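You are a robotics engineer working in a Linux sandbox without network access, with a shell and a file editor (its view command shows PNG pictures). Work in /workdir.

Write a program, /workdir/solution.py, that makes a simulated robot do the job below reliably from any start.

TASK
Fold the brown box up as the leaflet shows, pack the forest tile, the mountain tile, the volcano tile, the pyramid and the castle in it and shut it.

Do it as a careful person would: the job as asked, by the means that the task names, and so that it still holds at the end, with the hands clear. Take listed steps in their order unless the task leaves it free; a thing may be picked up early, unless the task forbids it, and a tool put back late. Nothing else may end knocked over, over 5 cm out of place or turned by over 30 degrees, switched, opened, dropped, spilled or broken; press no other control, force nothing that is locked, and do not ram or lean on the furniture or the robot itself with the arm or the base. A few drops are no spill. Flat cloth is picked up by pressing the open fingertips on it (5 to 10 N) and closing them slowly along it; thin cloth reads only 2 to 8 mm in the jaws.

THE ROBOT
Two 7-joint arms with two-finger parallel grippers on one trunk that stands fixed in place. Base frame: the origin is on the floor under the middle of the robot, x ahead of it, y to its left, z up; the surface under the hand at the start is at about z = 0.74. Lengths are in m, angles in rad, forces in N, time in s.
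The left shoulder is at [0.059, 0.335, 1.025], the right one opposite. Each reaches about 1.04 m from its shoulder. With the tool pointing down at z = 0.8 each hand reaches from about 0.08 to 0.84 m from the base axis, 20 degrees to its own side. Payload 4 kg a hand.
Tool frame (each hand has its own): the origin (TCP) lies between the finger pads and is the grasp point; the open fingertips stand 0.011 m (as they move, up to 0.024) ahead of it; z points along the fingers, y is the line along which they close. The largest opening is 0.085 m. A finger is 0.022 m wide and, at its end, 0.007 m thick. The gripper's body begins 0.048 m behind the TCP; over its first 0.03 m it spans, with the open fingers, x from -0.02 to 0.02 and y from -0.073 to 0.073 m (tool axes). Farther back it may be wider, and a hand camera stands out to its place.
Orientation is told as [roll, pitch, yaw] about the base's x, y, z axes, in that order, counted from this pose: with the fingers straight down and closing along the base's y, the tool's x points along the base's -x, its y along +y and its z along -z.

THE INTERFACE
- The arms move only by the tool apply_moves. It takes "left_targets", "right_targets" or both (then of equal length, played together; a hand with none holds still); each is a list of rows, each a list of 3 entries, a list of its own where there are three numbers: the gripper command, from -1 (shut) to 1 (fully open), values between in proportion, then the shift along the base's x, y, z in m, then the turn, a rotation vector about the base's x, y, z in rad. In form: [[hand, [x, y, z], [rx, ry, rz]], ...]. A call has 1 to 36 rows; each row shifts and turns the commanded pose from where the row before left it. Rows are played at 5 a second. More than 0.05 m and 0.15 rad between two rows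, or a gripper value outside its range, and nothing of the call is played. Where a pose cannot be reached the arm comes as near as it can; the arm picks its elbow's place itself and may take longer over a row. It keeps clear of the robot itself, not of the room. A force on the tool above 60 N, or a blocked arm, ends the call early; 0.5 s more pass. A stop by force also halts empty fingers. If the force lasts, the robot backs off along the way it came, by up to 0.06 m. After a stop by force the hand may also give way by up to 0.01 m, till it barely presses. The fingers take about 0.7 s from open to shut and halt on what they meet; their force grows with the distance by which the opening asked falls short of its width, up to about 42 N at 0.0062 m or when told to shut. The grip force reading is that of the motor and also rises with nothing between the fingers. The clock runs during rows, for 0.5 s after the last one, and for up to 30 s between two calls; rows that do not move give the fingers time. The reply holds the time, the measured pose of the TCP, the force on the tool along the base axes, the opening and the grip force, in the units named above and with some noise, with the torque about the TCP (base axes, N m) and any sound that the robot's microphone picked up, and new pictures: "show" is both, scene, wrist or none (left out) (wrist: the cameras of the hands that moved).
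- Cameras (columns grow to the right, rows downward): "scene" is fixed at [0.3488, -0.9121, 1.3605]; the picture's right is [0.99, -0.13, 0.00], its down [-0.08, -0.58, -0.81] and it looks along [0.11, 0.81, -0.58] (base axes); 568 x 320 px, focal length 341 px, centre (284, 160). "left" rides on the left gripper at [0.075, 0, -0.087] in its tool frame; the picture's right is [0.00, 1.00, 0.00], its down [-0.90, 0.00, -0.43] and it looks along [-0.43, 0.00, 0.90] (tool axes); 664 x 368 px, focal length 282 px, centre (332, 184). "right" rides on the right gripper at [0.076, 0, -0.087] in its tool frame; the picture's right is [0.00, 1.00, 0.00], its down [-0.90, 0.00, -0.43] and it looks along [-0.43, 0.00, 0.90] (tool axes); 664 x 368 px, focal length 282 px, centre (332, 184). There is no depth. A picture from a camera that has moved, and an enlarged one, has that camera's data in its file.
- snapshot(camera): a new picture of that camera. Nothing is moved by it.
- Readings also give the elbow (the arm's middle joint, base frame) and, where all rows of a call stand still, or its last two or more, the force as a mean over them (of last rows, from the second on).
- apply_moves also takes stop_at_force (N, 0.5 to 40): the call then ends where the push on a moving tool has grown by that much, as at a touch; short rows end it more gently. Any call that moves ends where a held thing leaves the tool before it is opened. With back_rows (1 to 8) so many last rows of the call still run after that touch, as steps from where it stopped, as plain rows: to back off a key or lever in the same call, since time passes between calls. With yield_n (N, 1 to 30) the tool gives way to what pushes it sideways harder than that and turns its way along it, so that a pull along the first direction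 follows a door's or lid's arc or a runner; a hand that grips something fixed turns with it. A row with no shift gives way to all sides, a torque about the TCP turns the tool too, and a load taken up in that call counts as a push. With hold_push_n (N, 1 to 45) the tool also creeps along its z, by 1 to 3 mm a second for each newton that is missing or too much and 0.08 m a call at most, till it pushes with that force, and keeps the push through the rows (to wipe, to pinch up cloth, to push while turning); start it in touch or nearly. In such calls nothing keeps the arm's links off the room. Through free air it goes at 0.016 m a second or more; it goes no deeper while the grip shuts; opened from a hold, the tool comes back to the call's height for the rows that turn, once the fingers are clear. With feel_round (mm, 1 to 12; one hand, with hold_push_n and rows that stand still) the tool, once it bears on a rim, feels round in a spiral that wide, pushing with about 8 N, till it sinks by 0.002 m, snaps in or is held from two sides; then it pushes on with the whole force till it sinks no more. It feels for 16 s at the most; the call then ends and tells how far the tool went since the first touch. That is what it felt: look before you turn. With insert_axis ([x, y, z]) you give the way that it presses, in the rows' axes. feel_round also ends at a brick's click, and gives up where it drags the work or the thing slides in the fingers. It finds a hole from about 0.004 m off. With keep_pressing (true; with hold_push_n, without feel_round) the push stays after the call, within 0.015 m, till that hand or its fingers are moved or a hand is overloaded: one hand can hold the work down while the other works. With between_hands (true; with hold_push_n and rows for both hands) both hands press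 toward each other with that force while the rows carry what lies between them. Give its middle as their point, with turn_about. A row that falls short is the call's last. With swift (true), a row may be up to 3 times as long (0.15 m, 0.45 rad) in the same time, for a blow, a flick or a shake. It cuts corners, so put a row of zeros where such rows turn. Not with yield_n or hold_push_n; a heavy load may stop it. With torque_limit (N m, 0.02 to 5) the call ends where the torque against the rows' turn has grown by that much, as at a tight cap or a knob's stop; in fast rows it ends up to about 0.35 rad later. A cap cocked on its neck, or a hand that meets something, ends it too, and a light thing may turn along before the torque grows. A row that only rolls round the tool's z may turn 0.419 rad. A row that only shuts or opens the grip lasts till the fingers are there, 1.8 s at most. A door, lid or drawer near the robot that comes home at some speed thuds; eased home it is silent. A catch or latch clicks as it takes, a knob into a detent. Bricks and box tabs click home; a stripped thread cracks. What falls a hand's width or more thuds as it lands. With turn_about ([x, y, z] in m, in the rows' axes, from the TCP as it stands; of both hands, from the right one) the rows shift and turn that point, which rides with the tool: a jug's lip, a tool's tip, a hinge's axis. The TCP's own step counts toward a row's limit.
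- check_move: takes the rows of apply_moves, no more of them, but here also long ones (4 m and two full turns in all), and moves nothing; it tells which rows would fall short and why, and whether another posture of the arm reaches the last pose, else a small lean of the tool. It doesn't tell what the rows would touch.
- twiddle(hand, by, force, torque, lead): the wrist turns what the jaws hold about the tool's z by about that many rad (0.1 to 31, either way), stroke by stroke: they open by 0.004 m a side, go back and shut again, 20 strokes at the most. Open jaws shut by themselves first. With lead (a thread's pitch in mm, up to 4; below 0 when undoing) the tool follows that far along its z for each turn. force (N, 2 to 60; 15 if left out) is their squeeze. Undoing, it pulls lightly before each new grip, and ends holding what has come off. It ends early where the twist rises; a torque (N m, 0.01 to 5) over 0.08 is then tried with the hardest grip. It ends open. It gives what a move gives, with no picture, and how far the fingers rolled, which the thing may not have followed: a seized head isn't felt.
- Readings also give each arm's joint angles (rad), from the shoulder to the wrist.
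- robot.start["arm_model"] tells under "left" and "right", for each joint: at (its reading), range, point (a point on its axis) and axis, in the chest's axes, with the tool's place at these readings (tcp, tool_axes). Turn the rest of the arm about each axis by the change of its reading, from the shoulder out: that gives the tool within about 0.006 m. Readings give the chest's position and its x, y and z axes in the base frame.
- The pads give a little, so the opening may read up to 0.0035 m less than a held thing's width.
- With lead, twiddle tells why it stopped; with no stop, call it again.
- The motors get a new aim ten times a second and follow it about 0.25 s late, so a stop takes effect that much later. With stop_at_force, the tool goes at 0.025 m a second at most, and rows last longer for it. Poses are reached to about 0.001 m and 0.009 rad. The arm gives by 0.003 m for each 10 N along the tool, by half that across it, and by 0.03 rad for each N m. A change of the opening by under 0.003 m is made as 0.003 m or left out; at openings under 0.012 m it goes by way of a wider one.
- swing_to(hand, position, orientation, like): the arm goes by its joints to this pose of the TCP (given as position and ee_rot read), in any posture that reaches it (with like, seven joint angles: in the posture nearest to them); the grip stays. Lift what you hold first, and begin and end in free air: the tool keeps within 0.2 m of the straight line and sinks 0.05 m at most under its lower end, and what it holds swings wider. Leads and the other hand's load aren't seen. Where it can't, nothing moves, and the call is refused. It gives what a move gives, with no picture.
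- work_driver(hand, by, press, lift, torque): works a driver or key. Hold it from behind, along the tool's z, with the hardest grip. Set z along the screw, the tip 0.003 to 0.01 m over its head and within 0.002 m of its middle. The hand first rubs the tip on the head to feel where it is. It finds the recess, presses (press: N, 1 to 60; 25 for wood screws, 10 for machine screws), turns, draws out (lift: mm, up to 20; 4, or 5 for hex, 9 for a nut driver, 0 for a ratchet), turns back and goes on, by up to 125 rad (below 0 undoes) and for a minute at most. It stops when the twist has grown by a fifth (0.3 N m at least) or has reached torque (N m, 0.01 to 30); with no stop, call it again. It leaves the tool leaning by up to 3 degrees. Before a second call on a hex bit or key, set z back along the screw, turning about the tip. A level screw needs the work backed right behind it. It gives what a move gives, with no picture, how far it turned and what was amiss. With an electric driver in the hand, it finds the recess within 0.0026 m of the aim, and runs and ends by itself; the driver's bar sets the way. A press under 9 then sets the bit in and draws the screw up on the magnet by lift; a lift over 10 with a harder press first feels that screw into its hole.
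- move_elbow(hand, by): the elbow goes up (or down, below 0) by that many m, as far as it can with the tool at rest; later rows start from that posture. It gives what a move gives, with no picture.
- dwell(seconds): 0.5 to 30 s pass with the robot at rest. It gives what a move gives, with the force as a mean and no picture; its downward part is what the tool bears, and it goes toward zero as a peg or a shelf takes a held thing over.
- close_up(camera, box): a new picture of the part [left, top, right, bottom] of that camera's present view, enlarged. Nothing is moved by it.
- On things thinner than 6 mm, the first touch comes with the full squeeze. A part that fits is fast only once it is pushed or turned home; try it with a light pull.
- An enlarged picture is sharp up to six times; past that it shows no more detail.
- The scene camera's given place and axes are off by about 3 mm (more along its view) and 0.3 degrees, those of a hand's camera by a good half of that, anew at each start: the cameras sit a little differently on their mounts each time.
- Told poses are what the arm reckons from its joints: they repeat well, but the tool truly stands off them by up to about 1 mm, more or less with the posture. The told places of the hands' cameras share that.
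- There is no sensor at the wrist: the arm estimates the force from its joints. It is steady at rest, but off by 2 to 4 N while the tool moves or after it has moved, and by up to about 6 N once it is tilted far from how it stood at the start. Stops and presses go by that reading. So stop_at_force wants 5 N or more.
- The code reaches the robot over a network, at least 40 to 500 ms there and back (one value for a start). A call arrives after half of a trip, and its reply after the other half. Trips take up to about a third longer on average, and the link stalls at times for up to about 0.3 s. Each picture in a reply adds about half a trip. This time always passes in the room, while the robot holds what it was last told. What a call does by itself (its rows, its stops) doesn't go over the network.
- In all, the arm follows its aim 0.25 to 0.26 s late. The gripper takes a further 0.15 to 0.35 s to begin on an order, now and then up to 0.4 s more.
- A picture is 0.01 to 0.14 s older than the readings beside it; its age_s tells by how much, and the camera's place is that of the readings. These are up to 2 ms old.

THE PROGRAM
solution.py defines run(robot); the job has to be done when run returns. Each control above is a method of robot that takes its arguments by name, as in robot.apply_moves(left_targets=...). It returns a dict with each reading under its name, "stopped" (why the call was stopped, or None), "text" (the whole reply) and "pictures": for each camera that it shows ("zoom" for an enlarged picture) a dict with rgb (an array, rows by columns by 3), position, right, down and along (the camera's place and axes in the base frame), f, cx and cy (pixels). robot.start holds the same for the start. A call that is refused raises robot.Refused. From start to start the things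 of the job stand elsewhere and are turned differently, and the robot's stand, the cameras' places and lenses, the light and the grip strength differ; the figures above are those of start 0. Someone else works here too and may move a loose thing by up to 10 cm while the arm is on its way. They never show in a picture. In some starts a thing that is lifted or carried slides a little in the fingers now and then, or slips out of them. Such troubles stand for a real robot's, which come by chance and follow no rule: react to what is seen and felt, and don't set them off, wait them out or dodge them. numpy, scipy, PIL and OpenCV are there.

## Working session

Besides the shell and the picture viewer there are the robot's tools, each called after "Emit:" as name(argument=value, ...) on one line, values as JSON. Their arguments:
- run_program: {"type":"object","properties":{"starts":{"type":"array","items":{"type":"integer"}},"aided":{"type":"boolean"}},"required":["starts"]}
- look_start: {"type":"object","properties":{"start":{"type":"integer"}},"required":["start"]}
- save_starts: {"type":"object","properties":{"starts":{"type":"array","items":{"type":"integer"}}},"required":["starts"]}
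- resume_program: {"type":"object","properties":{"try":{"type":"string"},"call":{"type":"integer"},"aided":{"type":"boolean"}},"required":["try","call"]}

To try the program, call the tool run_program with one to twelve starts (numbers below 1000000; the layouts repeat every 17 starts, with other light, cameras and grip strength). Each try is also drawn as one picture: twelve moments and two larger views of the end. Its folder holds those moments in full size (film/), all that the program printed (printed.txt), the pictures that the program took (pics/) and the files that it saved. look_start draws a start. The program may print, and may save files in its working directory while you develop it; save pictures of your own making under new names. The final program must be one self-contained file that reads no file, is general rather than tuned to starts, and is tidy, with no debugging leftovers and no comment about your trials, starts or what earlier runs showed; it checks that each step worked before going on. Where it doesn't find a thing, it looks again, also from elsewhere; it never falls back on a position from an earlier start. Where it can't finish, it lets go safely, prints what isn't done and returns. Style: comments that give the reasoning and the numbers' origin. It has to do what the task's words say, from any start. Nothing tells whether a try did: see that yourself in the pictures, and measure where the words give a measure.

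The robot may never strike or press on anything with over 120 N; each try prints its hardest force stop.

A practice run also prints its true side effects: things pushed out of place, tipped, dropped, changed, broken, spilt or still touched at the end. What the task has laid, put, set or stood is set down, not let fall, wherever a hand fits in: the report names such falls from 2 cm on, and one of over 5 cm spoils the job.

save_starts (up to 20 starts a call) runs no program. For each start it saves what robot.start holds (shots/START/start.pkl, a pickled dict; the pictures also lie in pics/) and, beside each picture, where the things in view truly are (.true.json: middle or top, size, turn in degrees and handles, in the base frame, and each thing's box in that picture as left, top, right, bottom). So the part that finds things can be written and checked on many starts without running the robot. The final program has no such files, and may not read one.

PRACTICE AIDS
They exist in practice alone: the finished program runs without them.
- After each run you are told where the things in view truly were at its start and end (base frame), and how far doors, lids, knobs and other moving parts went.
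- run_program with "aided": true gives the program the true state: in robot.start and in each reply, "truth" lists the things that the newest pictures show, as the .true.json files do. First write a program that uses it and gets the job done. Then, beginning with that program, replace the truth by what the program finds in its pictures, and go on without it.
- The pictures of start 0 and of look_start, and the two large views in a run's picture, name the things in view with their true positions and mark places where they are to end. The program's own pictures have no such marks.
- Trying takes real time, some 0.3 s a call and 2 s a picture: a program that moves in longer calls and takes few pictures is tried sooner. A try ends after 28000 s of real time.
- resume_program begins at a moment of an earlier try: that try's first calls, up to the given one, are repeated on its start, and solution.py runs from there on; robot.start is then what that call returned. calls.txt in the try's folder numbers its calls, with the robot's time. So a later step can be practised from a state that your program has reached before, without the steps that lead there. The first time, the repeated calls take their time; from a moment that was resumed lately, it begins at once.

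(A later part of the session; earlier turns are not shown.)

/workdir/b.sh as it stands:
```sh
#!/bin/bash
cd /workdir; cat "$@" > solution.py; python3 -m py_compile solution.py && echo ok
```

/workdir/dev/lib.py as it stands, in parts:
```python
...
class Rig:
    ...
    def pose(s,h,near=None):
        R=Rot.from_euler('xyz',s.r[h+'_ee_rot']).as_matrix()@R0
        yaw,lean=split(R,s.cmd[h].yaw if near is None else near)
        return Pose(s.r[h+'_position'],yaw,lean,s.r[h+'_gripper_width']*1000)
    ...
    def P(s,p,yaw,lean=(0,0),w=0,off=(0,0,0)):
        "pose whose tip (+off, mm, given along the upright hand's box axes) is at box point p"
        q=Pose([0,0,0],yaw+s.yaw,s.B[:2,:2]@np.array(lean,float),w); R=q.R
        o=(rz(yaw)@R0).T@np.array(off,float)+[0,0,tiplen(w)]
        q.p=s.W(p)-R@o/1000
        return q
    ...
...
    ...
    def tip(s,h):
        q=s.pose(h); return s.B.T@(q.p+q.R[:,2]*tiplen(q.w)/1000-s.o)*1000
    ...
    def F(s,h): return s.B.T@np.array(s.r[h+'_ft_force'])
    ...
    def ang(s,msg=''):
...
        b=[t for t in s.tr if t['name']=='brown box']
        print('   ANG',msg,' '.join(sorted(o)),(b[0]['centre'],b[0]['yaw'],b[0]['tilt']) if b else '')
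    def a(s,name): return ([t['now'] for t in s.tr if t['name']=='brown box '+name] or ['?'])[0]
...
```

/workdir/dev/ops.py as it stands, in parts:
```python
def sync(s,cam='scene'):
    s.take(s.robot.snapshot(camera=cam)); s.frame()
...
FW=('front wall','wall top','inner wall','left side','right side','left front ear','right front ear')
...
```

```bash
cd /workdir && cat dev/lib.py && cat dev/ops.py && ls dev runs
```

```text
import numpy as np, json, re
from collections import namedtuple
from scipy.spatial.transform import Rotation as Rot
np.set_printoptions(precision=1,suppress=True,linewidth=200)
R0=np.diag([-1.,1,-1])
D=np.pi/180
HANDS=('left','right')
def rv(v): return Rot.from_rotvec(v).as_matrix()
def rz(a): return rv([0,0,a*D])
def rx(a): return rv([a*D,0,0])
def ry(a): return rv([0,a*D,0])
def tiplen(w): return np.interp(w,[0,20,40,60,85],[24,23.7,22,18.7,11])
def sn(a): return np.sin(a*D)
def cs(a): return np.cos(a*D)
# hand pose in base frame: tcp (m), yaw (deg, wound), lean vector (deg; way the wrist leans), opening (mm)
class Pose:
    def __init__(s,p,yaw,lean,w): s.p=np.array(p,float); s.yaw=yaw; s.lean=np.array(lean,float); s.w=w
    @property
    def R(s): return rv([-s.lean[1]*D,s.lean[0]*D,0])@rz(s.yaw)@R0
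    def mix(s,o,t): return Pose(s.p+(o.p-s.p)*t,s.yaw+(o.yaw-s.yaw)*t,s.lean+(o.lean-s.lean)*t,o.w)
    def moved(s,d,w=None): return Pose(s.p+np.array(d)/1000,s.yaw,s.lean,s.w if w is None else w)
def split(R,near):
    a=-R[:,2]; n=np.hypot(a[0],a[1]); lean=a[:2]/max(n,1e-9)*np.arctan2(n,a[2])/D
    Y=rv([-lean[1]*D,lean[0]*D,0]).T@R@R0; yaw=np.arctan2(Y[1,0],Y[0,0])/D
    return yaw+360*np.round((near-yaw)/360),lean
class Rig:
    def __init__(s,robot):
        s.robot=robot; s.r=robot.start; s.T={}; s.tr=[]
        s.take(s.r); s.cmd={}
        for h,sg in(('left',1),('right',-1)):
            q7=s.r[h+'_joint angles'][6]/D
            s.cmd[h]=s.pose(h,sg*(180-q7))
            if s.cmd[h].w>84: s.cmd[h].w=85
            if s.cmd[h].w<2: s.cmd[h].w=0
    def take(s,r):
        if 'left_position' in r: s.r=r
        if r.get('truth'): s.tr=r['truth']
        for t in r.get('truth') or []: s.T[t['name']]=t
        return r
    def frame(s):
        b=s.T['brown box']; s.o=np.array([b['centre'][0],b['centre'][1],0.740]); s.yaw=(b['yaw']+360)%360-180; s.B=rz(s.yaw)
    def pose(s,h,near=None):
        R=Rot.from_euler('xyz',s.r[h+'_ee_rot']).as_matrix()@R0
        yaw,lean=split(R,s.cmd[h].yaw if near is None else near)
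        return Pose(s.r[h+'_position'],yaw,lean,s.r[h+'_gripper_width']*1000)
    def W(s,p): return s.o+s.B@np.array(p,float)/1000
    def P(s,p,yaw,lean=(0,0),w=0,off=(0,0,0)):
        "pose whose tip (+off, mm, given along the upright hand's box axes) is at box point p"
        q=Pose([0,0,0],yaw+s.yaw,s.B[:2,:2]@np.array(lean,float),w); R=q.R
        o=(rz(yaw)@R0).T@np.array(off,float)+[0,0,tiplen(w)]
        q.p=s.W(p)-R@o/1000
        return q
    def steps(s,h,way,step,astep):
        a=s.cmd[h]; out=[]
        for b in way:
            dy=abs(b.yaw-a.yaw)*D; dl=np.linalg.norm(b.lean-a.lean)*D
            n=max(1,int(np.ceil(max(np.linalg.norm(b.p-a.p)*1000/step,np.hypot(dy,dl)*1.1/astep)-1e-9)))
            out+=[a.mix(b,(k+1)/n) for k in range(n)]; a=b
        return out
    def go(s,left=None,right=None,step=40,astep=0.145,show='none',hold=1,again=2,**kw):
        ways={h:([w] if isinstance(w,Pose) else w) for h,w in(('left',left),('right',right)) if w is not None}
        st={h:s.steps(h,w,step,astep) for h,w in ways.items()}
        n=max(len(r) for r in st.values())+hold
        for h in st: st[h]+=[st[h][-1]]*(n-len(st[h]))
        for i in range(0,n,36):
            rows={}
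            for h in st:
                rows[h]=[]; a=s.cmd[h]
                for b in st[h][i:i+36]:
                    rows[h].append([float(np.clip(b.w/42.5-1,-1,1)),(b.p-a.p).tolist(),Rot.from_matrix(b.R@a.R.T).as_rotvec().tolist()]); a=b
                s.cmd[h]=a
            r=s.take(s.robot.apply_moves(**{h+'_targets':rows[h] for h in rows},show=show if i+36>=n else 'none',**kw))
            if 'out of reach' in r['text']: raise RuntimeError(r['text'][r['text'].index('out of reach')-12:][:250])
            if r['stopped']:
                print('  STOP',r['stopped'][:70])
                if 'passed its limit' in r['stopped']: raise RuntimeError('force')
                for h in st: w=s.cmd[h].w; s.cmd[h]=s.pose(h); s.cmd[h].w=w
                if 'left the tool' in r['stopped'] and again:
                    m=int(re.search(r'row (\d+)',r['stopped']).group(1))
                    return s.go(**{h:st[h][min(i+m,n-1):] for h in st},step=step,astep=astep,show=show,hold=0,again=again-1,**kw)
                break
        ex=[l for l in r['text'].split('\n') if not l.startswith(('t:','left_','right_','chest','truth','left joints','right joints','stops so')) and l.strip() and l!=r['stopped']]
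        if ex: print('  TXT',' / '.join(ex)[:200])
        return r
    def resync(s,h):
        if np.linalg.norm(s.err(h))>3: w=s.cmd[h].w; s.cmd[h]=s.pose(h); s.cmd[h].w=w
    def tip(s,h):
        q=s.pose(h); return s.B.T@(q.p+q.R[:,2]*tiplen(q.w)/1000-s.o)*1000
    def err(s,h): return s.B.T@(s.pose(h).p-s.cmd[h].p)*1000
    def F(s,h): return s.B.T@np.array(s.r[h+'_ft_force'])
    def say(s,msg='',hands=HANDS):
        o='%.0fs %s'%(s.r['t'],msg)
        for h in hands: o+=' | %s %s e%s F%s w%.0f'%(h[0],s.tip(h),s.err(h),s.F(h),s.r[h+'_gripper_width']*1000)
        print(o)
    def ang(s,msg=''):
        o=[('%s=%.0f'%(''.join(w[0] for w in t['name'].split()[2:]) if t['name']!='brown box lid' else 'lid',t['now'])) for t in s.tr if 'now' in t and abs(t['now'])>0.7]
        b=[t for t in s.tr if t['name']=='brown box']
        print('   ANG',msg,' '.join(sorted(o)),(b[0]['centre'],b[0]['yaw'],b[0]['tilt']) if b else '')
    def a(s,name): return ([t['now'] for t in s.tr if t['name']=='brown box '+name] or ['?'])[0]
    def look(s,msg='',cam='scene'):
        s.take(s.robot.snapshot(camera=cam)); s.ang(msg)
    def zoom(s,cam,p,half=40):
        if cam=='scene':
            if not hasattr(s,'sc'): s.sc=s.robot.start['pictures'].get('scene') or s.robot.snapshot(camera='scene')['pictures']['scene']
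            c=s.sc; pos,rt,dn,al=[np.array(c[k]) for k in('position','right','down','along')]; f,cx,cy=c['f'],c['cx'],c['cy']
        else:
            q=s.pose(cam); R=q.R; pos=q.p+R@[0.0755,0,-0.087]; rt,dn,al=R@[0,1,0],R@[-.903,0,-.43],R@[-.43,0,.903]; f,cx,cy=282,332,184
        d=s.W(p)-pos; u=cx+f*(d@rt)/(d@al); v=cy+f*(d@dn)/(d@al)
        hw=half*16/9; u=np.clip(u,hw,2*cx-hw); v=np.clip(v,half,2*cy-half)
        s.take(s.robot.close_up(camera=cam,box=[int(u-hw),int(v-half),int(u+hw),int(v+half)]))
    def press(s,h,q,force=35):
        "press down at pose q (tips on the card), cancelling the side force"
        s.go(**{h:q.moved([0,0,10])}); f0=np.array(s.r[h+'_ft_force'])
        s.go(**{h:q.moved([0,0,-6])},step=6)
        for k in range(3):
            f=np.array(s.r[h+'_ft_force'])-f0
            d=np.array([f[0]*0.45,f[1]*0.45,np.clip(-(force-f[2])*0.75,-12,12)])
            s.go(**{h:s.cmd[h].moved(d)},step=5)
        s.say('press',[h])
def sync(s,cam='scene'):
    s.take(s.robot.snapshot(camera=cam)); s.frame()
def up(s,h,z):
    q=s.cmd[h]; return Pose([q.p[0],q.p[1],0.74+z/1000],q.yaw,q.lean,q.w)
def drag(s,x,y,yaw,v=-40):
    G=lambda z: s.P([0,v,z],-270,(0,0),85)
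    s.go(right=[up(s,'right',250),G(150),G(15)],hold=0)
    s.go(right=G(3-10),step=6); s.say('pressed',['right'])
    o0,y0=s.o.copy(),s.yaw; way=[]
    for t in np.linspace(0,1,11)[1:]:
        s.o=o0+t*(np.array([x,y,0.74])-o0); s.yaw=y0+t*(yaw-y0); s.B=rz(s.yaw); way.append(G(3-10))
    s.go(right=way,step=12,astep=0.07); s.say('dragged',['right'])
    s.go(right=G(100),step=25,show='scene'); s.ang(); s.frame()
def side(s,k,over=142,t=10):
    P=lambda u,z,v=-30: s.P([k*u,v,z],-270,(5*k,0),85,(42.5*k,0,0))
    arc=lambda a,r=39: P(96.5+r*cs(a),r*sn(a))
    s.go(right=[up(s,'right',120),P(155,110),P(155,15)],hold=0)
    s.go(right=P(155,-2),step=6)
    s.go(right=P(136,-2),step=4)
    s.go(right=[arc(a) for a in range(5,61,5)],step=4,hold=0)
    s.go(right=[arc(a) for a in np.linspace(70,over,8)],step=8,show='scene'); s.say('over',['right']); s.ang()
    s.robot.dwell(seconds=t)
    s.go(right=[arc(a) for a in range(int(over),70,-20)]+[P(120,40),P(120,110)],step=20,show='scene'); s.ang('rest')
def ear(s,h,k,j,over=148,t=4,r=40,z=25):
    "k: side (+1 far), j: +1 front, -1 back"
    yaw0=(180-90*k) if h=='left' else (-180+90*k)
    def E(a,w,z=z):
        return s.P([k*(96.5-r*sn(a)),j*(78.5+r*cs(a)),z],yaw0+k*j*a,(0,0),w)
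    s.go(**{h:[up(s,h,90),E(-5,44,75),E(-5,44)]},hold=0)
    s.go(**{h:E(0,0)},hold=3)
    s.go(**{h:[E(a,0) for a in np.linspace(0,over,21)]}); s.say('over',[h])
    s.robot.dwell(seconds=t)
    s.go(**{h:[E(a,0) for a in np.linspace(over,86,9)]},hold=0)
    s.go(**{h:E(86,30)},hold=3)
    s.go(**{h:E(86,30,75)},show='scene'); s.ang('rest')
FW=('front wall','wall top','inner wall','left side','right side','left front ear','right front ear')
def front_curl(s,top=62):
    P=lambda v,z: s.P([0,v,z],0,(0,6),55,(0,27.5,0))
    arc=lambda a,r=39.5: P(135+r*cs(a),r*sn(a))
    s.go(left=[up(s,'left',120),P(196,110),P(196,15)] if s.tip('left')[2]>30 else P(196,15),hold=0)
    s.go(left=P(196,-2),step=6)
    s.go(left=P(174.5,-2),step=4); a0=0
    for a in (20,40,top):
        s.go(left=[arc(b) for b in np.linspace(a0,a,5)[1:]],step=4,show='scene'); a0=a
        print(a,s.F('left'),s.err('left'),[s.a(n) for n in FW[:3]])
    s.go(left=[arc(top-20,45),arc(20,62),P(200,40)],step=10,show='scene'); print('rest',[s.a(n) for n in FW[:3]])
def front_roll(s):
    B=lambda v,z,l,w=50,o=7: s.P([0,v,z],0,(0,l),w,(0,-w/2-o,0))
    s.go(left=[B(200,45,0),B(196,4,0)],step=20)
    for p in ([(183,4,0),(171,32,4)],[(160,46,6),(148,57,8)],[(135,69,10),(120,78,12)],[(100,85,14),(82,86,15)],[(68,84,15),(55,79,15)],[(43,70,15),(34,58,15)]):
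        s.go(left=[B(*q) for q in p],step=8,show='scene'); print(p[-1],s.F('left'),[s.a(n) for n in FW])
    for cc in ((0,10),(20,30),(40,50),(60,70),(80,)):
        way=[]
        for c in cc:
            v=75.5-38*cs(c)-1.5*sn(c); z=51-38*sn(c)+1.5*cs(c); l=np.interp(c,[15,60],[15,0])
            way.append(B(v,z,l,(84-v)/cs(l),0))
        s.go(left=way,step=4,show='scene'); print(c,s.F('left'),'%.0f'%s.pose('left').w,[s.a(n) for n in FW])
    s.go(left=s.P([0,78.8,14],0,(0,0),0),hold=4,show='both'); s.say('pinch',['left']); print([s.a(n) for n in FW])
    s.go(left=s.P([0,78.8,14],0,(0,0),40),hold=4); s.go(left=s.P([0,78.8,100],0,(0,0),40),show='both'); s.ang('end')
dev:
e1.py
e2.py
e3.py
e4.py
e5.py
lib.py
lib0.py
ops.py

runs:
002_start4
003_start0
004_start0
005_start0
006_start0
007_start0
008_start0
009_start0
010_start0
011_start0
012_start0
013_start0
014_start0
015_start0
016_start0
017_start0
018_start0
019_start0
020_start0
021_start0
022_start0
023_start0
024_start0
025_start0
026_start0
027_start0
028_start0
029_start0
030_start0
031_start0
032_start0
033_start0
```

```bash
cd /workdir && cat dev/e5.py && cat runs/033_start0/printed.txt | head -60 && cat runs/033_start0/calls.txt | tail -30 && ls runs/033_start0/pics
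```

```text
def run(robot):
    s=Rig(robot); sync(s)
    pr=lambda m: print(m,s.F('left'),s.F('right'),'%.1f %.1f'%(s.pose('left').w,s.r['left_gripper_force']),[s.a(n) for n in FW],s.tip('right'))
    s.cmd['left'].w=0
    s.go(right=s.P([0,-45,80],-180,(0,-25),0),step=15); s.resync('right')
    s.go(left=s.cmd['left'].moved([50,30,0]),step=10); sync(s)
    T=lambda z: s.P([-80,75,z],-270,(-12,-25),0)
    s.go(right=[s.P([-70,10,90],-270,(-8,-25),0),T(75),T(66)],step=25,show='both'); pr('over')
    s.go(left=s.P([0,78.8,14],0,(0,0),12),hold=4,show='scene'); pr('relax')
    for z in (54,50,46,42,38,34):
        s.go(right=T(z),step=3,show='both'); pr(z)
        if 'click' in s.r['text']: break
    s.go(right=T(70),step=15); s.go(right=s.P([-70,10,90],-270,(-8,-25),0))
    s.go(left=s.P([0,78.8,14],0,(0,0),85),hold=4,show='both'); s.ang('end')
over [ 0.1  1.2 -2.1] [ 0.6 -0.2 -1.1] 9.1 30.1 [90.5, 60.1, 119.3, 87.9, 88.0, '?', 90.0] [-80.   76.   64.1]
relax [ 1.1  0.5 -0.9] [ 0.5 -0.3 -0.9] 12.7 3.2 [90.1, 56.7, 116.9, 87.9, 87.9, '?', 89.7] [-79.8  75.9  64.4]
54 [ 1.   0.6 -0.9] [-0.6 -0.6  5.3] 12.7 3.2 [90.1, 56.8, 117.0, 87.9, 87.9, '?', 89.7] [-79.4  76.2  54.5]
50 [ 1.2  0.8 -1.1] [-2.  -0.6 13.1] 12.7 2.6 [90.0, 59.5, 114.8, 87.9, 87.9, '?', 89.6] [-78.9  76.1  53.7]
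46 [ 1.5  1.7 -1.5] [-3.5 -2.3 19.8] 12.7 2.1 [89.5, 69.9, 105.1, 88.3, 88.3, '?', 89.6] [-79.1  76.2  52.7]
42 [ 2.4  1.9 -1.6] [-5.3 -3.  27.8] 12.7 2.3 [89.5, 70.1, 105.0, 88.3, 88.3, '?', 89.6] [-79.1  76.4  52.5]
38 [ 2.7  3.2 -1.5] [-7.  -4.8 36.7] 12.7 2.1 [89.5, 70.2, 104.8, 88.3, 88.3, '?', 89.6] [-79.   76.9  52.4]
34 [ 3.1  3.4 -1.6] [-8.8 -6.  46.3] 13.1 3.0 [89.5, 70.4, 104.6, 88.3, 88.3, '?', 89.6] [-78.9  77.3  52.4]
   ANG end fw=52 iw=71 lbe=85 lfe=85 ls=86 rbe=86 rfe=86 rs=88 wt=40 ([0.465, -0.165, 0.742], -179.0, 0)
74 206.5 s apply_moves
75 208.7 s apply_moves
76 210.8 s apply_moves
77 212.8 s apply_moves
78 215.1 s apply_moves
79 217.3 s apply_moves
80 219.1 s apply_moves
81 220.9 s apply_moves
82 222.7 s apply_moves
83 224.3 s apply_moves
84 226.9 s apply_moves
85 227.9 s apply_moves
86 229.3 s apply_moves
87 230.6 s apply_moves
88 232.4 s apply_moves
89 232.8 s snapshot
90 235.1 s apply_moves
91 237.2 s apply_moves
92 237.4 s snapshot
93 241.6 s apply_moves
94 243.6 s apply_moves
95 245.4 s apply_moves
96 246.9 s apply_moves
97 248.5 s apply_moves
98 250.0 s apply_moves
99 251.5 s apply_moves
100 253.1 s apply_moves
101 254.8 s apply_moves
102 256.3 s apply_moves
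103 258.6 s apply_moves
118_left.json
118_left.png
118_scene.json
118_scene.png
119_scene.json
119_scene.png
122_scene.json
122_scene.png
123_right.json
123_right.png
123_scene.json
123_scene.png
124_scene.json
124_scene.png
125_right.json
125_right.png
125_scene.json
125_scene.png
126_right.json
126_right.png
126_scene.json
126_scene.png
127_right.json
127_right.png
127_scene.json
127_scene.png
128_right.json
128_right.png
128_scene.json
128_scene.png
129_right.json
129_right.png
129_scene.json
129_scene.png
130_right.json
130_right.png
130_scene.json
130_scene.png
133_left.json
133_left.png
133_scene.json
133_scene.png
```

View /workdir/start0/pics/000_scene.png

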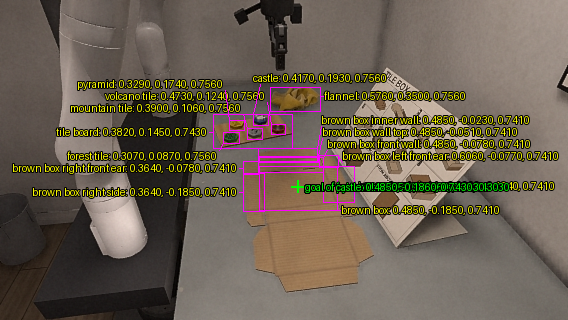

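```bash
cd /workdir && for r in 029 030 031 032; do echo "== $r"; sed -n '/^def run/,$p' runs/${r}_start0/solution.py; cat runs/${r}_start0/printed.txt | cut -c1-200 | head -14; done
```

```text
== 029
def run(robot):
    s=Rig(robot); sync(s)
    pr=lambda m: print(m,s.F('left'),s.F('right'),'%.1f %.1f'%(s.pose('left').w,s.r['left_gripper_force']),[s.a(n) for n in FW])
    s.go(right=s.P([0,-45,80],-180,(0,-25),0),step=15); s.resync('right'); s.cmd['left'].w=0
    T=lambda z: s.P([70,77,z],-180,(15,-20),0,(8,-5,0))
    s.go(right=[T(85),T(62)],step=25,show='both'); pr('over')
    for z in (54,50,46,42,38,34):
        s.go(right=T(z),step=3,show='wrist'); s.look(); pr(z); print(s.tip('right'))
        if 'click' in s.r['text']: break
    s.go(right=T(90),step=15)
    s.go(left=s.P([0,78.8,14],0,(0,0),40),hold=4); s.go(left=s.P([0,78.8,100],0,(0,0),40),show='both'); s.ang('end')
over [0.4 1.  1.2] [-2.  -0.1 -1. ] 9.1 30.4 [90.5, 60.2, 119.3, 87.9, 87.9, 90.0, '?']
   ANG  fw=90 iw=119 lbe=86 lfe=90 ls=88 rbe=86 rs=88 wt=60 ([0.416, -0.194, 0.742], -179.0, 0)
54 [ 0.6 -0.2  0.1] [-1.4 -0.1  4.3] 9.1 30.3 [90.5, 60.2, 119.3, 88.0, 88.0, 90.0, '?']
[63.4 81.9 57.7]
   ANG  fw=90 iw=119 lbe=86 lfe=90 ls=88 rbe=86 rs=88 wt=60 ([0.416, -0.194, 0.742], -179.0, 0)
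50 [0.5 0.2 0. ] [-0.7  0.5  8.6] 9.1 30.0 [90.5, 60.2, 119.3, 88.0, 88.0, 90.0, '?']
[63.6 82.4 57. ]
   ANG  fw=90 iw=119 lbe=86 lfe=90 ls=88 rbe=86 rs=88 wt=60 ([0.416, -0.194, 0.742], -179.0, 0)
46 [ 0.8 -0.   0. ] [-2.1  0.6 14.1] 9.1 30.1 [90.5, 60.3, 119.2, 88.0, 88.0, 90.0, '?']
[63.8 83.2 55.9]
   ANG  fw=90 iw=119 lbe=86 lfe=90 ls=88 rbe=86 rs=88 wt=60 ([0.416, -0.194, 0.742], -179.0, 0)
42 [ 1.2 -0.2  0. ] [-3.1  0.3 20.4] 9.1 29.7 [90.5, 60.3, 119.2, 88.0, 88.0, 90.0, '?']
[63.8 83.7 55. ]
   ANG  fw=90 iw=119 lbe=86 lfe=90 ls=88 rbe=86 rs=88 wt=60 ([0.416, -0.194, 0.742], -179.0, 0)
== 030
def run(robot):
    s=Rig(robot); sync(s)
    pr=lambda m: print(m,s.F('left'),s.F('right'),'%.1f %.1f'%(s.pose('left').w,s.r['left_gripper_force']),[s.a(n) for n in FW],s.tip('right'))
    s.cmd['left'].w=0
    s.go(right=s.P([0,-45,80],-180,(0,-25),0),step=15); s.resync('right')
    T=lambda z: s.P([72,76,z],-270,(22,0),0,(7,0,0))
    s.go(right=[s.P([60,-30,90],-270,(22,-10),0),T(85),T(62)],step=25,show='both'); pr('over')
    s.go(left=s.P([0,78.8,14],0,(0,0),12),hold=4,show='scene'); pr('relax')
    for z in (52,48,44,40,36):
        s.go(right=T(z),step=3,show='both'); pr(z)
        if 'click' in s.r['text']: break
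    s.go(right=T(90),step=15)
    s.go(left=s.P([0,78.8,14],0,(0,0),85),hold=4,show='both'); s.ang('end')
over [ 0.2 17.4  1.8] [  1.5 -17.6   9.3] 9.1 30.5 [90.5, 60.2, 119.3, 87.9, 88.0, 90.0, '?'] [69.7 67.1 68.6]
relax [ 1.3 17.8 -1.5] [  1.1 -16.9   2.3] 10.1 7.0 [90.5, 58.0, 120.6, 87.9, 88.0, 90.0, '?'] [68.7 67.1 65.1]
52 [ 2.7 17.7  0.3] [  0.9 -17.4   8.2] 9.1 5.7 [90.5, 60.0, 119.4, 88.0, 88.0, 90.0, '?'] [69.6 67.2 58. ]
48 [ 2.8 17.3  0.2] [  0.4 -17.5   9.1] 9.1 6.2 [90.5, 60.3, 119.1, 88.0, 88.0, 90.0, '?'] [69.8 67.4 54.6]
44 [ 2.7 17.4  0.3] [  1.  -17.2   8.9] 9.1 6.1 [90.5, 60.4, 119.0, 88.0, 88.0, 90.0, '?'] [69.4 67.2 50.6]
40 [ 2.5 17.6  0.4] [  1.  -17.9   8.9] 9.1 6.2 [90.5, 60.5, 119.0, 88.0, 88.0, 90.0, '?'] [69.2 67.4 46.4]
36 [ 2.7 18.   0. ] [ -0.4 -18.1   8. ] 9.1 5.9 [90.5, 60.5, 119.0, 88.0, 88.0, 90.0, '?'] [68.9 67.5 41.5]
   ANG end fw=52 iw=71 lbe=85 lfe=85 ls=86 rbe=86 rfe=86 rs=88 wt=34 ([0.419, -0.197, 0.742], -178.0, 0)
== 031
def run(robot):
    s=Rig(robot); sync(s)
    pr=lambda m: print(m,s.F('left'),s.F('right'),'%.1f %.1f'%(s.pose('left').w,s.r['left_gripper_force']),[s.a(n) for n in FW],s.tip('right'))
    s.cmd['left'].w=0
    s.go(right=s.P([0,-45,80],-180,(0,-25),0),step=15); s.resync('right')
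    T=lambda z: s.P([-80,77,z],-270,(-30,-12),0,(-7,0,0))
    s.go(right=[s.P([-70,-30,90],-270,(-25,-12),0),T(75),T(62)],step=25,show='both'); pr('over')
    s.go(left=s.P([0,78.8,14],0,(0,0),12),hold=4,show='scene'); pr('relax')
    for z in (52,48,44,40,36):
        s.go(right=T(z),step=3,show='both'); pr(z)
        if 'click' in s.r['text']: break
    s.go(right=T(70),step=15); s.go(right=s.P([-70,-30,90],-270,(-25,-12),0))
    s.go(left=s.P([0,78.8,14],0,(0,0),85),hold=4,show='both'); s.ang('end')
Traceback (most recent call last):
  File "solution.py", line 185, in run
    s.go(right=[s.P([-70,-30,90],-270,(-25,-12),0),T(75),T(62)],step=25,show='both'); pr('over')
    ~~~~^^^^^^^^^^^^^^^^^^^^^^^^^^^^^^^^^^^^^^^^^^^^^^^^^^^^^^^^^^^^^^^^^^^^^^^^^^^^
  File "solution.py", line 73, in go
    if 'out of reach' in r['text']: raise RuntimeError(r['text'][r['text'].index('out of reach')-12:][:250])
                                    ^^^^^^^^^^^^^^^^^^^^^^^^^^^^^^^^^^^^^^^^^^^^^^^^^^^^^^^^^^^^^^^^^^^^^^^^
RuntimeError: 
right hand out of reach, approached as far as the arm can: row 10 (row 10: joint 4 at its end (1 is at the shoulder); short by 0.007 m and 0.122 rad)
right joints allow a turn about the tool's z of: [4.887, -6.283]
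== 032
def run(robot):
    s=Rig(robot); sync(s)
    pr=lambda m: print(m,s.F('left'),s.F('right'),'%.1f %.1f'%(s.pose('left').w,s.r['left_gripper_force']),[s.a(n) for n in FW],s.tip('right'))
    s.cmd['left'].w=0
    s.go(right=s.P([0,-45,80],-180,(0,-25),0),step=15); s.resync('right')
    T=lambda z: s.P([-80,75,z],-270,(-12,-25),0)
    s.go(right=[s.P([-70,10,90],-270,(-8,-25),0),T(75),T(66)],step=25,show='both'); pr('over')
    s.go(left=s.P([0,78.8,14],0,(0,0),12),hold=4,show='scene'); pr('relax')
    for z in (54,50,46,42,38,34):
        s.go(right=T(z),step=3,show='both'); pr(z)
        if 'click' in s.r['text']: break
    s.go(right=T(70),step=15); s.go(right=s.P([-70,10,90],-270,(-8,-25),0))
    s.go(left=s.P([0,78.8,14],0,(0,0),85),hold=4,show='both'); s.ang('end')
over [ 1.9  1.8 -1.2] [-0.7 -0.3 -2.3] 9.1 30.2 [90.5, 60.1, 119.4, 87.9, 88.0, '?', 90.0] [-78.5  75.6  64.5]
relax [ 2.5  1.1 -1.4] [-0.7  0.2 -2.4] 12.0 3.6 [90.4, 55.7, 119.6, 87.9, 87.9, '?', 89.9] [-78.6  75.8  64.5]
Traceback (most recent call last):
  File "solution.py", line 188, in run
    s.go(right=T(z),step=3,show='both'); pr(z)
    ~~~~^^^^^^^^^^^^^^^^^^^^^^^^^^^^^^^
  File "solution.py", line 73, in go
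    if 'out of reach' in r['text']: raise RuntimeError(r['text'][r['text'].index('out of reach')-12:][:250])
                                    ^^^^^^^^^^^^^^^^^^^^^^^^^^^^^^^^^^^^^^^^^^^^^^^^^^^^^^^^^^^^^^^^^^^^^^^^
RuntimeError: 
```

```bash
cd /workdir && cat > dev/e6.py <<'EOF'
def run(robot):
    s=Rig(robot); sync(s)
    pr=lambda m: print(m,s.F('left'),'%.1f %.1f'%(s.pose('left').w,s.r['left_gripper_force']),[s.a(n) for n in FW[:5]],s.tip('left'))
    s.cmd['left'].w=0
    for z in (10,5,0,-5,-10,-15,-20):
        s.go(left=s.P([0,78.8,z],0,(0,0),0),step=3,show='scene'); pr(z)
        if 'click' in s.r['text']: print(s.r['text'][-300:]); break
    s.go(left=s.P([0,78.8,14],0,(0,0),0),step=3,show='scene'); pr('back')
    s.go(left=s.P([0,78.8,14],0,(0,0),85),hold=4,show='both'); s.ang('end')
EOF
./b.sh dev/lib.py dev/ops.py dev/e6.py
```

```text
ok
```

Emit:
resume_program(try="028_start0", call=88, aided=true)

```text
start 0: the program ran to its end; ended at 248 s after 10 calls; force stops 0; side effects: tile box is still touched; picture: runs/034_start0/film.png
truly, at the start (base frame, m): brown box middle [0.485, -0.185, 0.741], turned -180.0 degrees; forest tile middle [0.307, 0.087, 0.756], turned -167.0 degrees; brown box inside top [0.485, -0.186, 0.743], turned -180.0 degrees; mountain tile middle [0.39, 0.106, 0.756], turned -167.0 degrees; volcano tile middle [0.473, 0.124, 0.756], turned -167.0 degrees; pyramid middle [0.329, 0.174, 0.756], turned -167.0 degrees; castle middle [0.417, 0.193, 0.756], turned -167.0 degrees; brown box front wall middle [0.485, -0.078, 0.741], turned to -0.0 degrees (shut 90.0, open 0.0); brown box wall top middle [0.485, -0.051, 0.741], turned to -0.0 degrees (shut 90.0, open 0.0); flannel middle [0.576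, 0.35, 0.756], its own corners [[0.692, 0.4, 0.741], [0.628, 0.317, 0.741], [0.498, 0.281, 0.741], [0.502, 0.431, 0.741]], 33% lying open; brown box right front ear middle [0.364, -0.078, 0.741], turned to -0.0 degrees (shut 90.0, open 0.0); brown box inner wall middle [0.485, -0.023, 0.741], turned to -0.0 degrees (shut 90.0, open 0.0); brown box right side middle [0.364, -0.185, 0.741], turned to 0.0 degrees (shut 90.0, open 0.0); tile board middle [0.382, 0.145, 0.743], turned -77.0 degrees; brown box left front ear middle [0.606, -0.077, 0.741], turned to -0.0 degrees (shut 90.0, open 0.0); brown box left side middle [0.606, -0.184, 0.741], turned to 0.0 degrees (shut 90.0, open 0.0)
truly, at the end (base frame, m): brown box middle [0.415, -0.193, 0.741], turned -179.0 degrees; forest tile middle [0.307, 0.087, 0.756], turned -167.0 degrees; brown box inside top [0.415, -0.195, 0.743], turned -179.0 degrees; mountain tile middle [0.39, 0.106, 0.756], turned -167.0 degrees; pyramid middle [0.329, 0.174, 0.756], turned -167.0 degrees; brown box front wall middle [0.412, -0.096, 0.761], turned to 52.0 degrees (shut 90.0, open 0.0); brown box inner wall middle [0.413, -0.103, 0.796], turned to 70.3 degrees (shut 90.0, open 0.0); brown box wall top middle [0.412, -0.081, 0.784], turned to 34.9 degrees (shut 90.0, open 0.0); brown box back wall middle [0.417, -0.299, 0.741], turned to 0.0 degrees (shut 90.0, open 0.0); brown box left front ear middle [0.482, -0.111, 0.768], turned to 84.6 degrees (shut 90.0, open 0.0); brown box right front ear middle [0.345, -0.114, 0.767], turned to 85.8 degrees (shut 90.0, open 0.0); brown box right back ear middle [0.347, -0.275, 0.767], turned to 85.9 degrees (shut 90.0, open 0.0); brown box left back ear middle [0.487, -0.272, 0.768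], turned to 85.6 degrees (shut 90.0, open 0.0); brown box right side middle [0.317, -0.195, 0.766], turned to 88.0 degrees (shut 90.0, open 0.0); brown box left side middle [0.513, -0.191, 0.766], turned to 86.5 degrees (shut 90.0, open 0.0); brown box lid middle [0.42, -0.4, 0.742], turned to -0.0 degrees (shut 90.0, open 0.0)
truly, parts that move: brown box front wall turns from 90 (shut) to 0 (open) degrees: -0 at the start, -0 to 90.5 on the way, 52 at the end; brown box wall top turns from 90 (shut) to 0 (open) degrees: -0 at the start, -0 to 62.4 on the way, 34.9 at the end; brown box right front ear turns from 90 (shut) to 0 (open) degrees: -0 at the start, -0 to 85.8 on the way, 85.8 at the end; brown box inner wall turns from 90 (shut) to 0 (open) degrees: -0 at the start, -0 to 119.4 on the way, 70.3 at the end; brown box right side turns from 90 (shut) to 0 (open) degrees: 0 at the start, 0 to 88 on the way, 88 at the end; brown box left front ear turns from 90 (shut) to 0 (open) degrees: -0 at the start, -0 to 90 on the way, 84.6 at the end; brown box left side turns from 90 (shut) to 0 (open) degrees: 0 at the start, 0 to 88 on the way, 86.5 at the end; brown box back wall turns from 90 (shut) to 0 (open) degrees: 0.2 at the start, 0 to 2.4 on the way, 0 at the end
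10 [-0.8  0.4  5.6] 9.1 30.3 [90.5, 60.1, 119.4, 87.9, 87.9] [ 0.4 78.7 13.6]
5 [-2.6  3.1 14. ] 9.1 30.1 [90.5, 60.1, 119.3, 87.9, 87.9] [ 0.4 78.7 13.6]
0 [-3.2  5.3 21.8] 9.1 30.2 [90.5, 60.2, 119.3, 87.9, 87.9] [ 0.6 78.6 13.5]
-5 [-5.2  8.  30.2] 9.1 30.8 [90.5, 60.5, 119.0, 87.9, 88.0] [ 0.6 78.5 13.5]
-10 [-6.4 10.  35.3] 9.1 30.2 [90.5, 61.0, 118.6, 88.0, 88.0] [ 1.1 78.5 11.2]
-15 [-6.  13.  35.2] 9.1 30.9 [90.4, 61.7, 117.9, 88.0, 88.0] [ 2.2 78.4  6.4]
-20 [-5.8 12.6 37.4] 9.1 30.8 [90.4, 62.4, 117.2, 88.0, 88.0] [ 2.6 78.3  3.3]
back [ 2.9 -0.3 -1.1] 9.7 30.8 [90.4, 61.3, 118.2, 88.0, 88.0] [ 0.4 80.6  9.9]
   ANG end fw=52 iw=70 lbe=86 lfe=85 ls=87 rbe=86 rfe=86 rs=88 wt=35 ([0.415, -0.193, 0.741], -179.0, 0)
```

```bash
cd /workdir
cat runs/028_start0/printed.txt | cut -c1-220; sed -n '/^def run/,$p' runs/028_start0/solution.py; cat runs/028_start0/calls.txt | sed -n '44,92p' | awk '{printf "%s:%s:%s ", $1,$2,substr($4,1,3)}'
```

```text
150s press | r [ -0.1 -49.    3. ] e[ 2.6  0.5 14. ] F[-0.1  1.9 34.2] w0
160s over | l [73.2 45.8 25.1] e[-0.4  0.1  0.1] F[ 0.2 -0.1  1.5] w3
   ANG rest lbe=86 lfe=83 ls=87 rbe=86 rfe=-18 rs=89 ([0.416, -0.192, 0.741], -179.0, 0)
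180s over | l [-73.   42.8  25.7] e[ 0.4 -2.9  0.7] F[ 2.8 -2.4 -0.4] w3
   ANG rest lbe=86 lfe=83 ls=87 rbe=86 rfe=82 rs=89 ([0.416, -0.192, 0.741], -179.0, 0)
20 [ 2.5 14.1 -0.1] [ 1.3  8.3 -1.5] [1.7, '?', 5.1]
40 [ 1.7 15.9  3.3] [ 1.5 10.  -0.6] [2.0, '?', 12.6]
62 [-0.6 16.5 11. ] [1.5 7.7 3.9] [-0.2, '?', 36.6]
rest [0.6, '?', 14.7]
(171, 32, 4) [ 0.4  4.2 -0.3] [8.4, '?', 26.3, 86.6, 89.3, 82.8, 82.2]
(148, 57, 8) [ 0.4  3.6 -0.4] [22.9, 16.5, 33.7, 86.6, 89.3, 82.8, 82.2]
(120, 78, 12) [ 0.6  0.8 -0.3] [49.7, 14.3, 29.3, 85.7, 86.4, 83.5, 84.2]
(82, 86, 15) [2.5 2.  1.9] [76.4, 11.8, 25.1, 84.4, 85.4, 87.5, 87.7]
(55, 79, 15) [1.7 2.7 1.7] [90.6, 15.1, 29.9, 84.3, 85.4, 90.9, 90.6]
(34, 58, 15) [2.1 3.6 5. ] [90.7, '?', 37.1, 84.3, 85.4, 93.5, 92.6]
10 [2.2 2.3 6.8] 49 [90.8, '?', 37.1, 84.9, 85.3, 96.0, 96.7]
30 [1.1 5.1 9.8] 42 [90.7, '?', 63.5, 85.5, 85.6, 94.2, 94.3]
  STOP stopped in row 3 (left hand): the held thing left the tool; the comman
50 [-0.3  2.2  3.7] 35 [88.5, '?', 84.1, 86.4, 86.4, 89.9, 89.9]
70 [0.6 2.  4.1] 24 [88.8, '?', 101.3, 86.8, 86.8, 89.6, 89.6]
80 [1.3 3.  2.6] 15 [89.6, '?', 111.4, 87.4, 87.4, 89.7, 89.7]
232s pinch | l [ 0.3 78.9 13.5] e[ 0.4  0.  -0.6] F[ 1.9 -1.2 -0.1] w9
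[90.5, 60.1, 119.4, 87.8, 87.9, 90.0, '?']
   ANG end fw=52 iw=64 lbe=86 lfe=85 ls=86 rbe=86 rfe=86 rs=88 wt=32 ([0.416, -0.192, 0.741], -179.0, 0)
def run(robot):
    s=Rig(robot); sync(s)
    s.press('right',s.P([0,-55,3],-180,(0,-25),0,(0,-7,0))); sync(s)
    ear(s,'left',1,1,over=145,t=2); s.frame()
    ear(s,'left',-1,1,over=145,t=2); s.frame()
    front_curl(s); s.frame(); front_roll(s)
44:140.5:app 45:140.8:sna 46:142.8:app 47:143.0:sna 48:144.6:app 49:146.1:app 50:147.6:app 51:148.7:app 52:149.8:app 53:150.1:sna 54:151.9:app 55:153.9:app 56:159.8:app 57:162.5:dwe 58:165.1:app 59:167.3:app 60:168.7:app 61:173.0:app 62:175.0:app 63:180.2:app 64:182.9:dwe 65:185.5:app 66:187.0:app 67:188.3:app 68:194.9:app 69:196.4:app 70:198.6:app 71:200.5:app 72:202.3:app 73:204.1:app 74:206.5:app 75:208.7:app 76:210.8:app 77:212.8:app 78:215.1:app 79:217.3:app 80:219.1:app 81:220.9:app 82:222.7:app 83:224.3:app 84:226.9:app 85:227.9:app 86:229.3:app 87:230.6:app 88:232.4:app 89:234.3:app 90:235.8:app 
```

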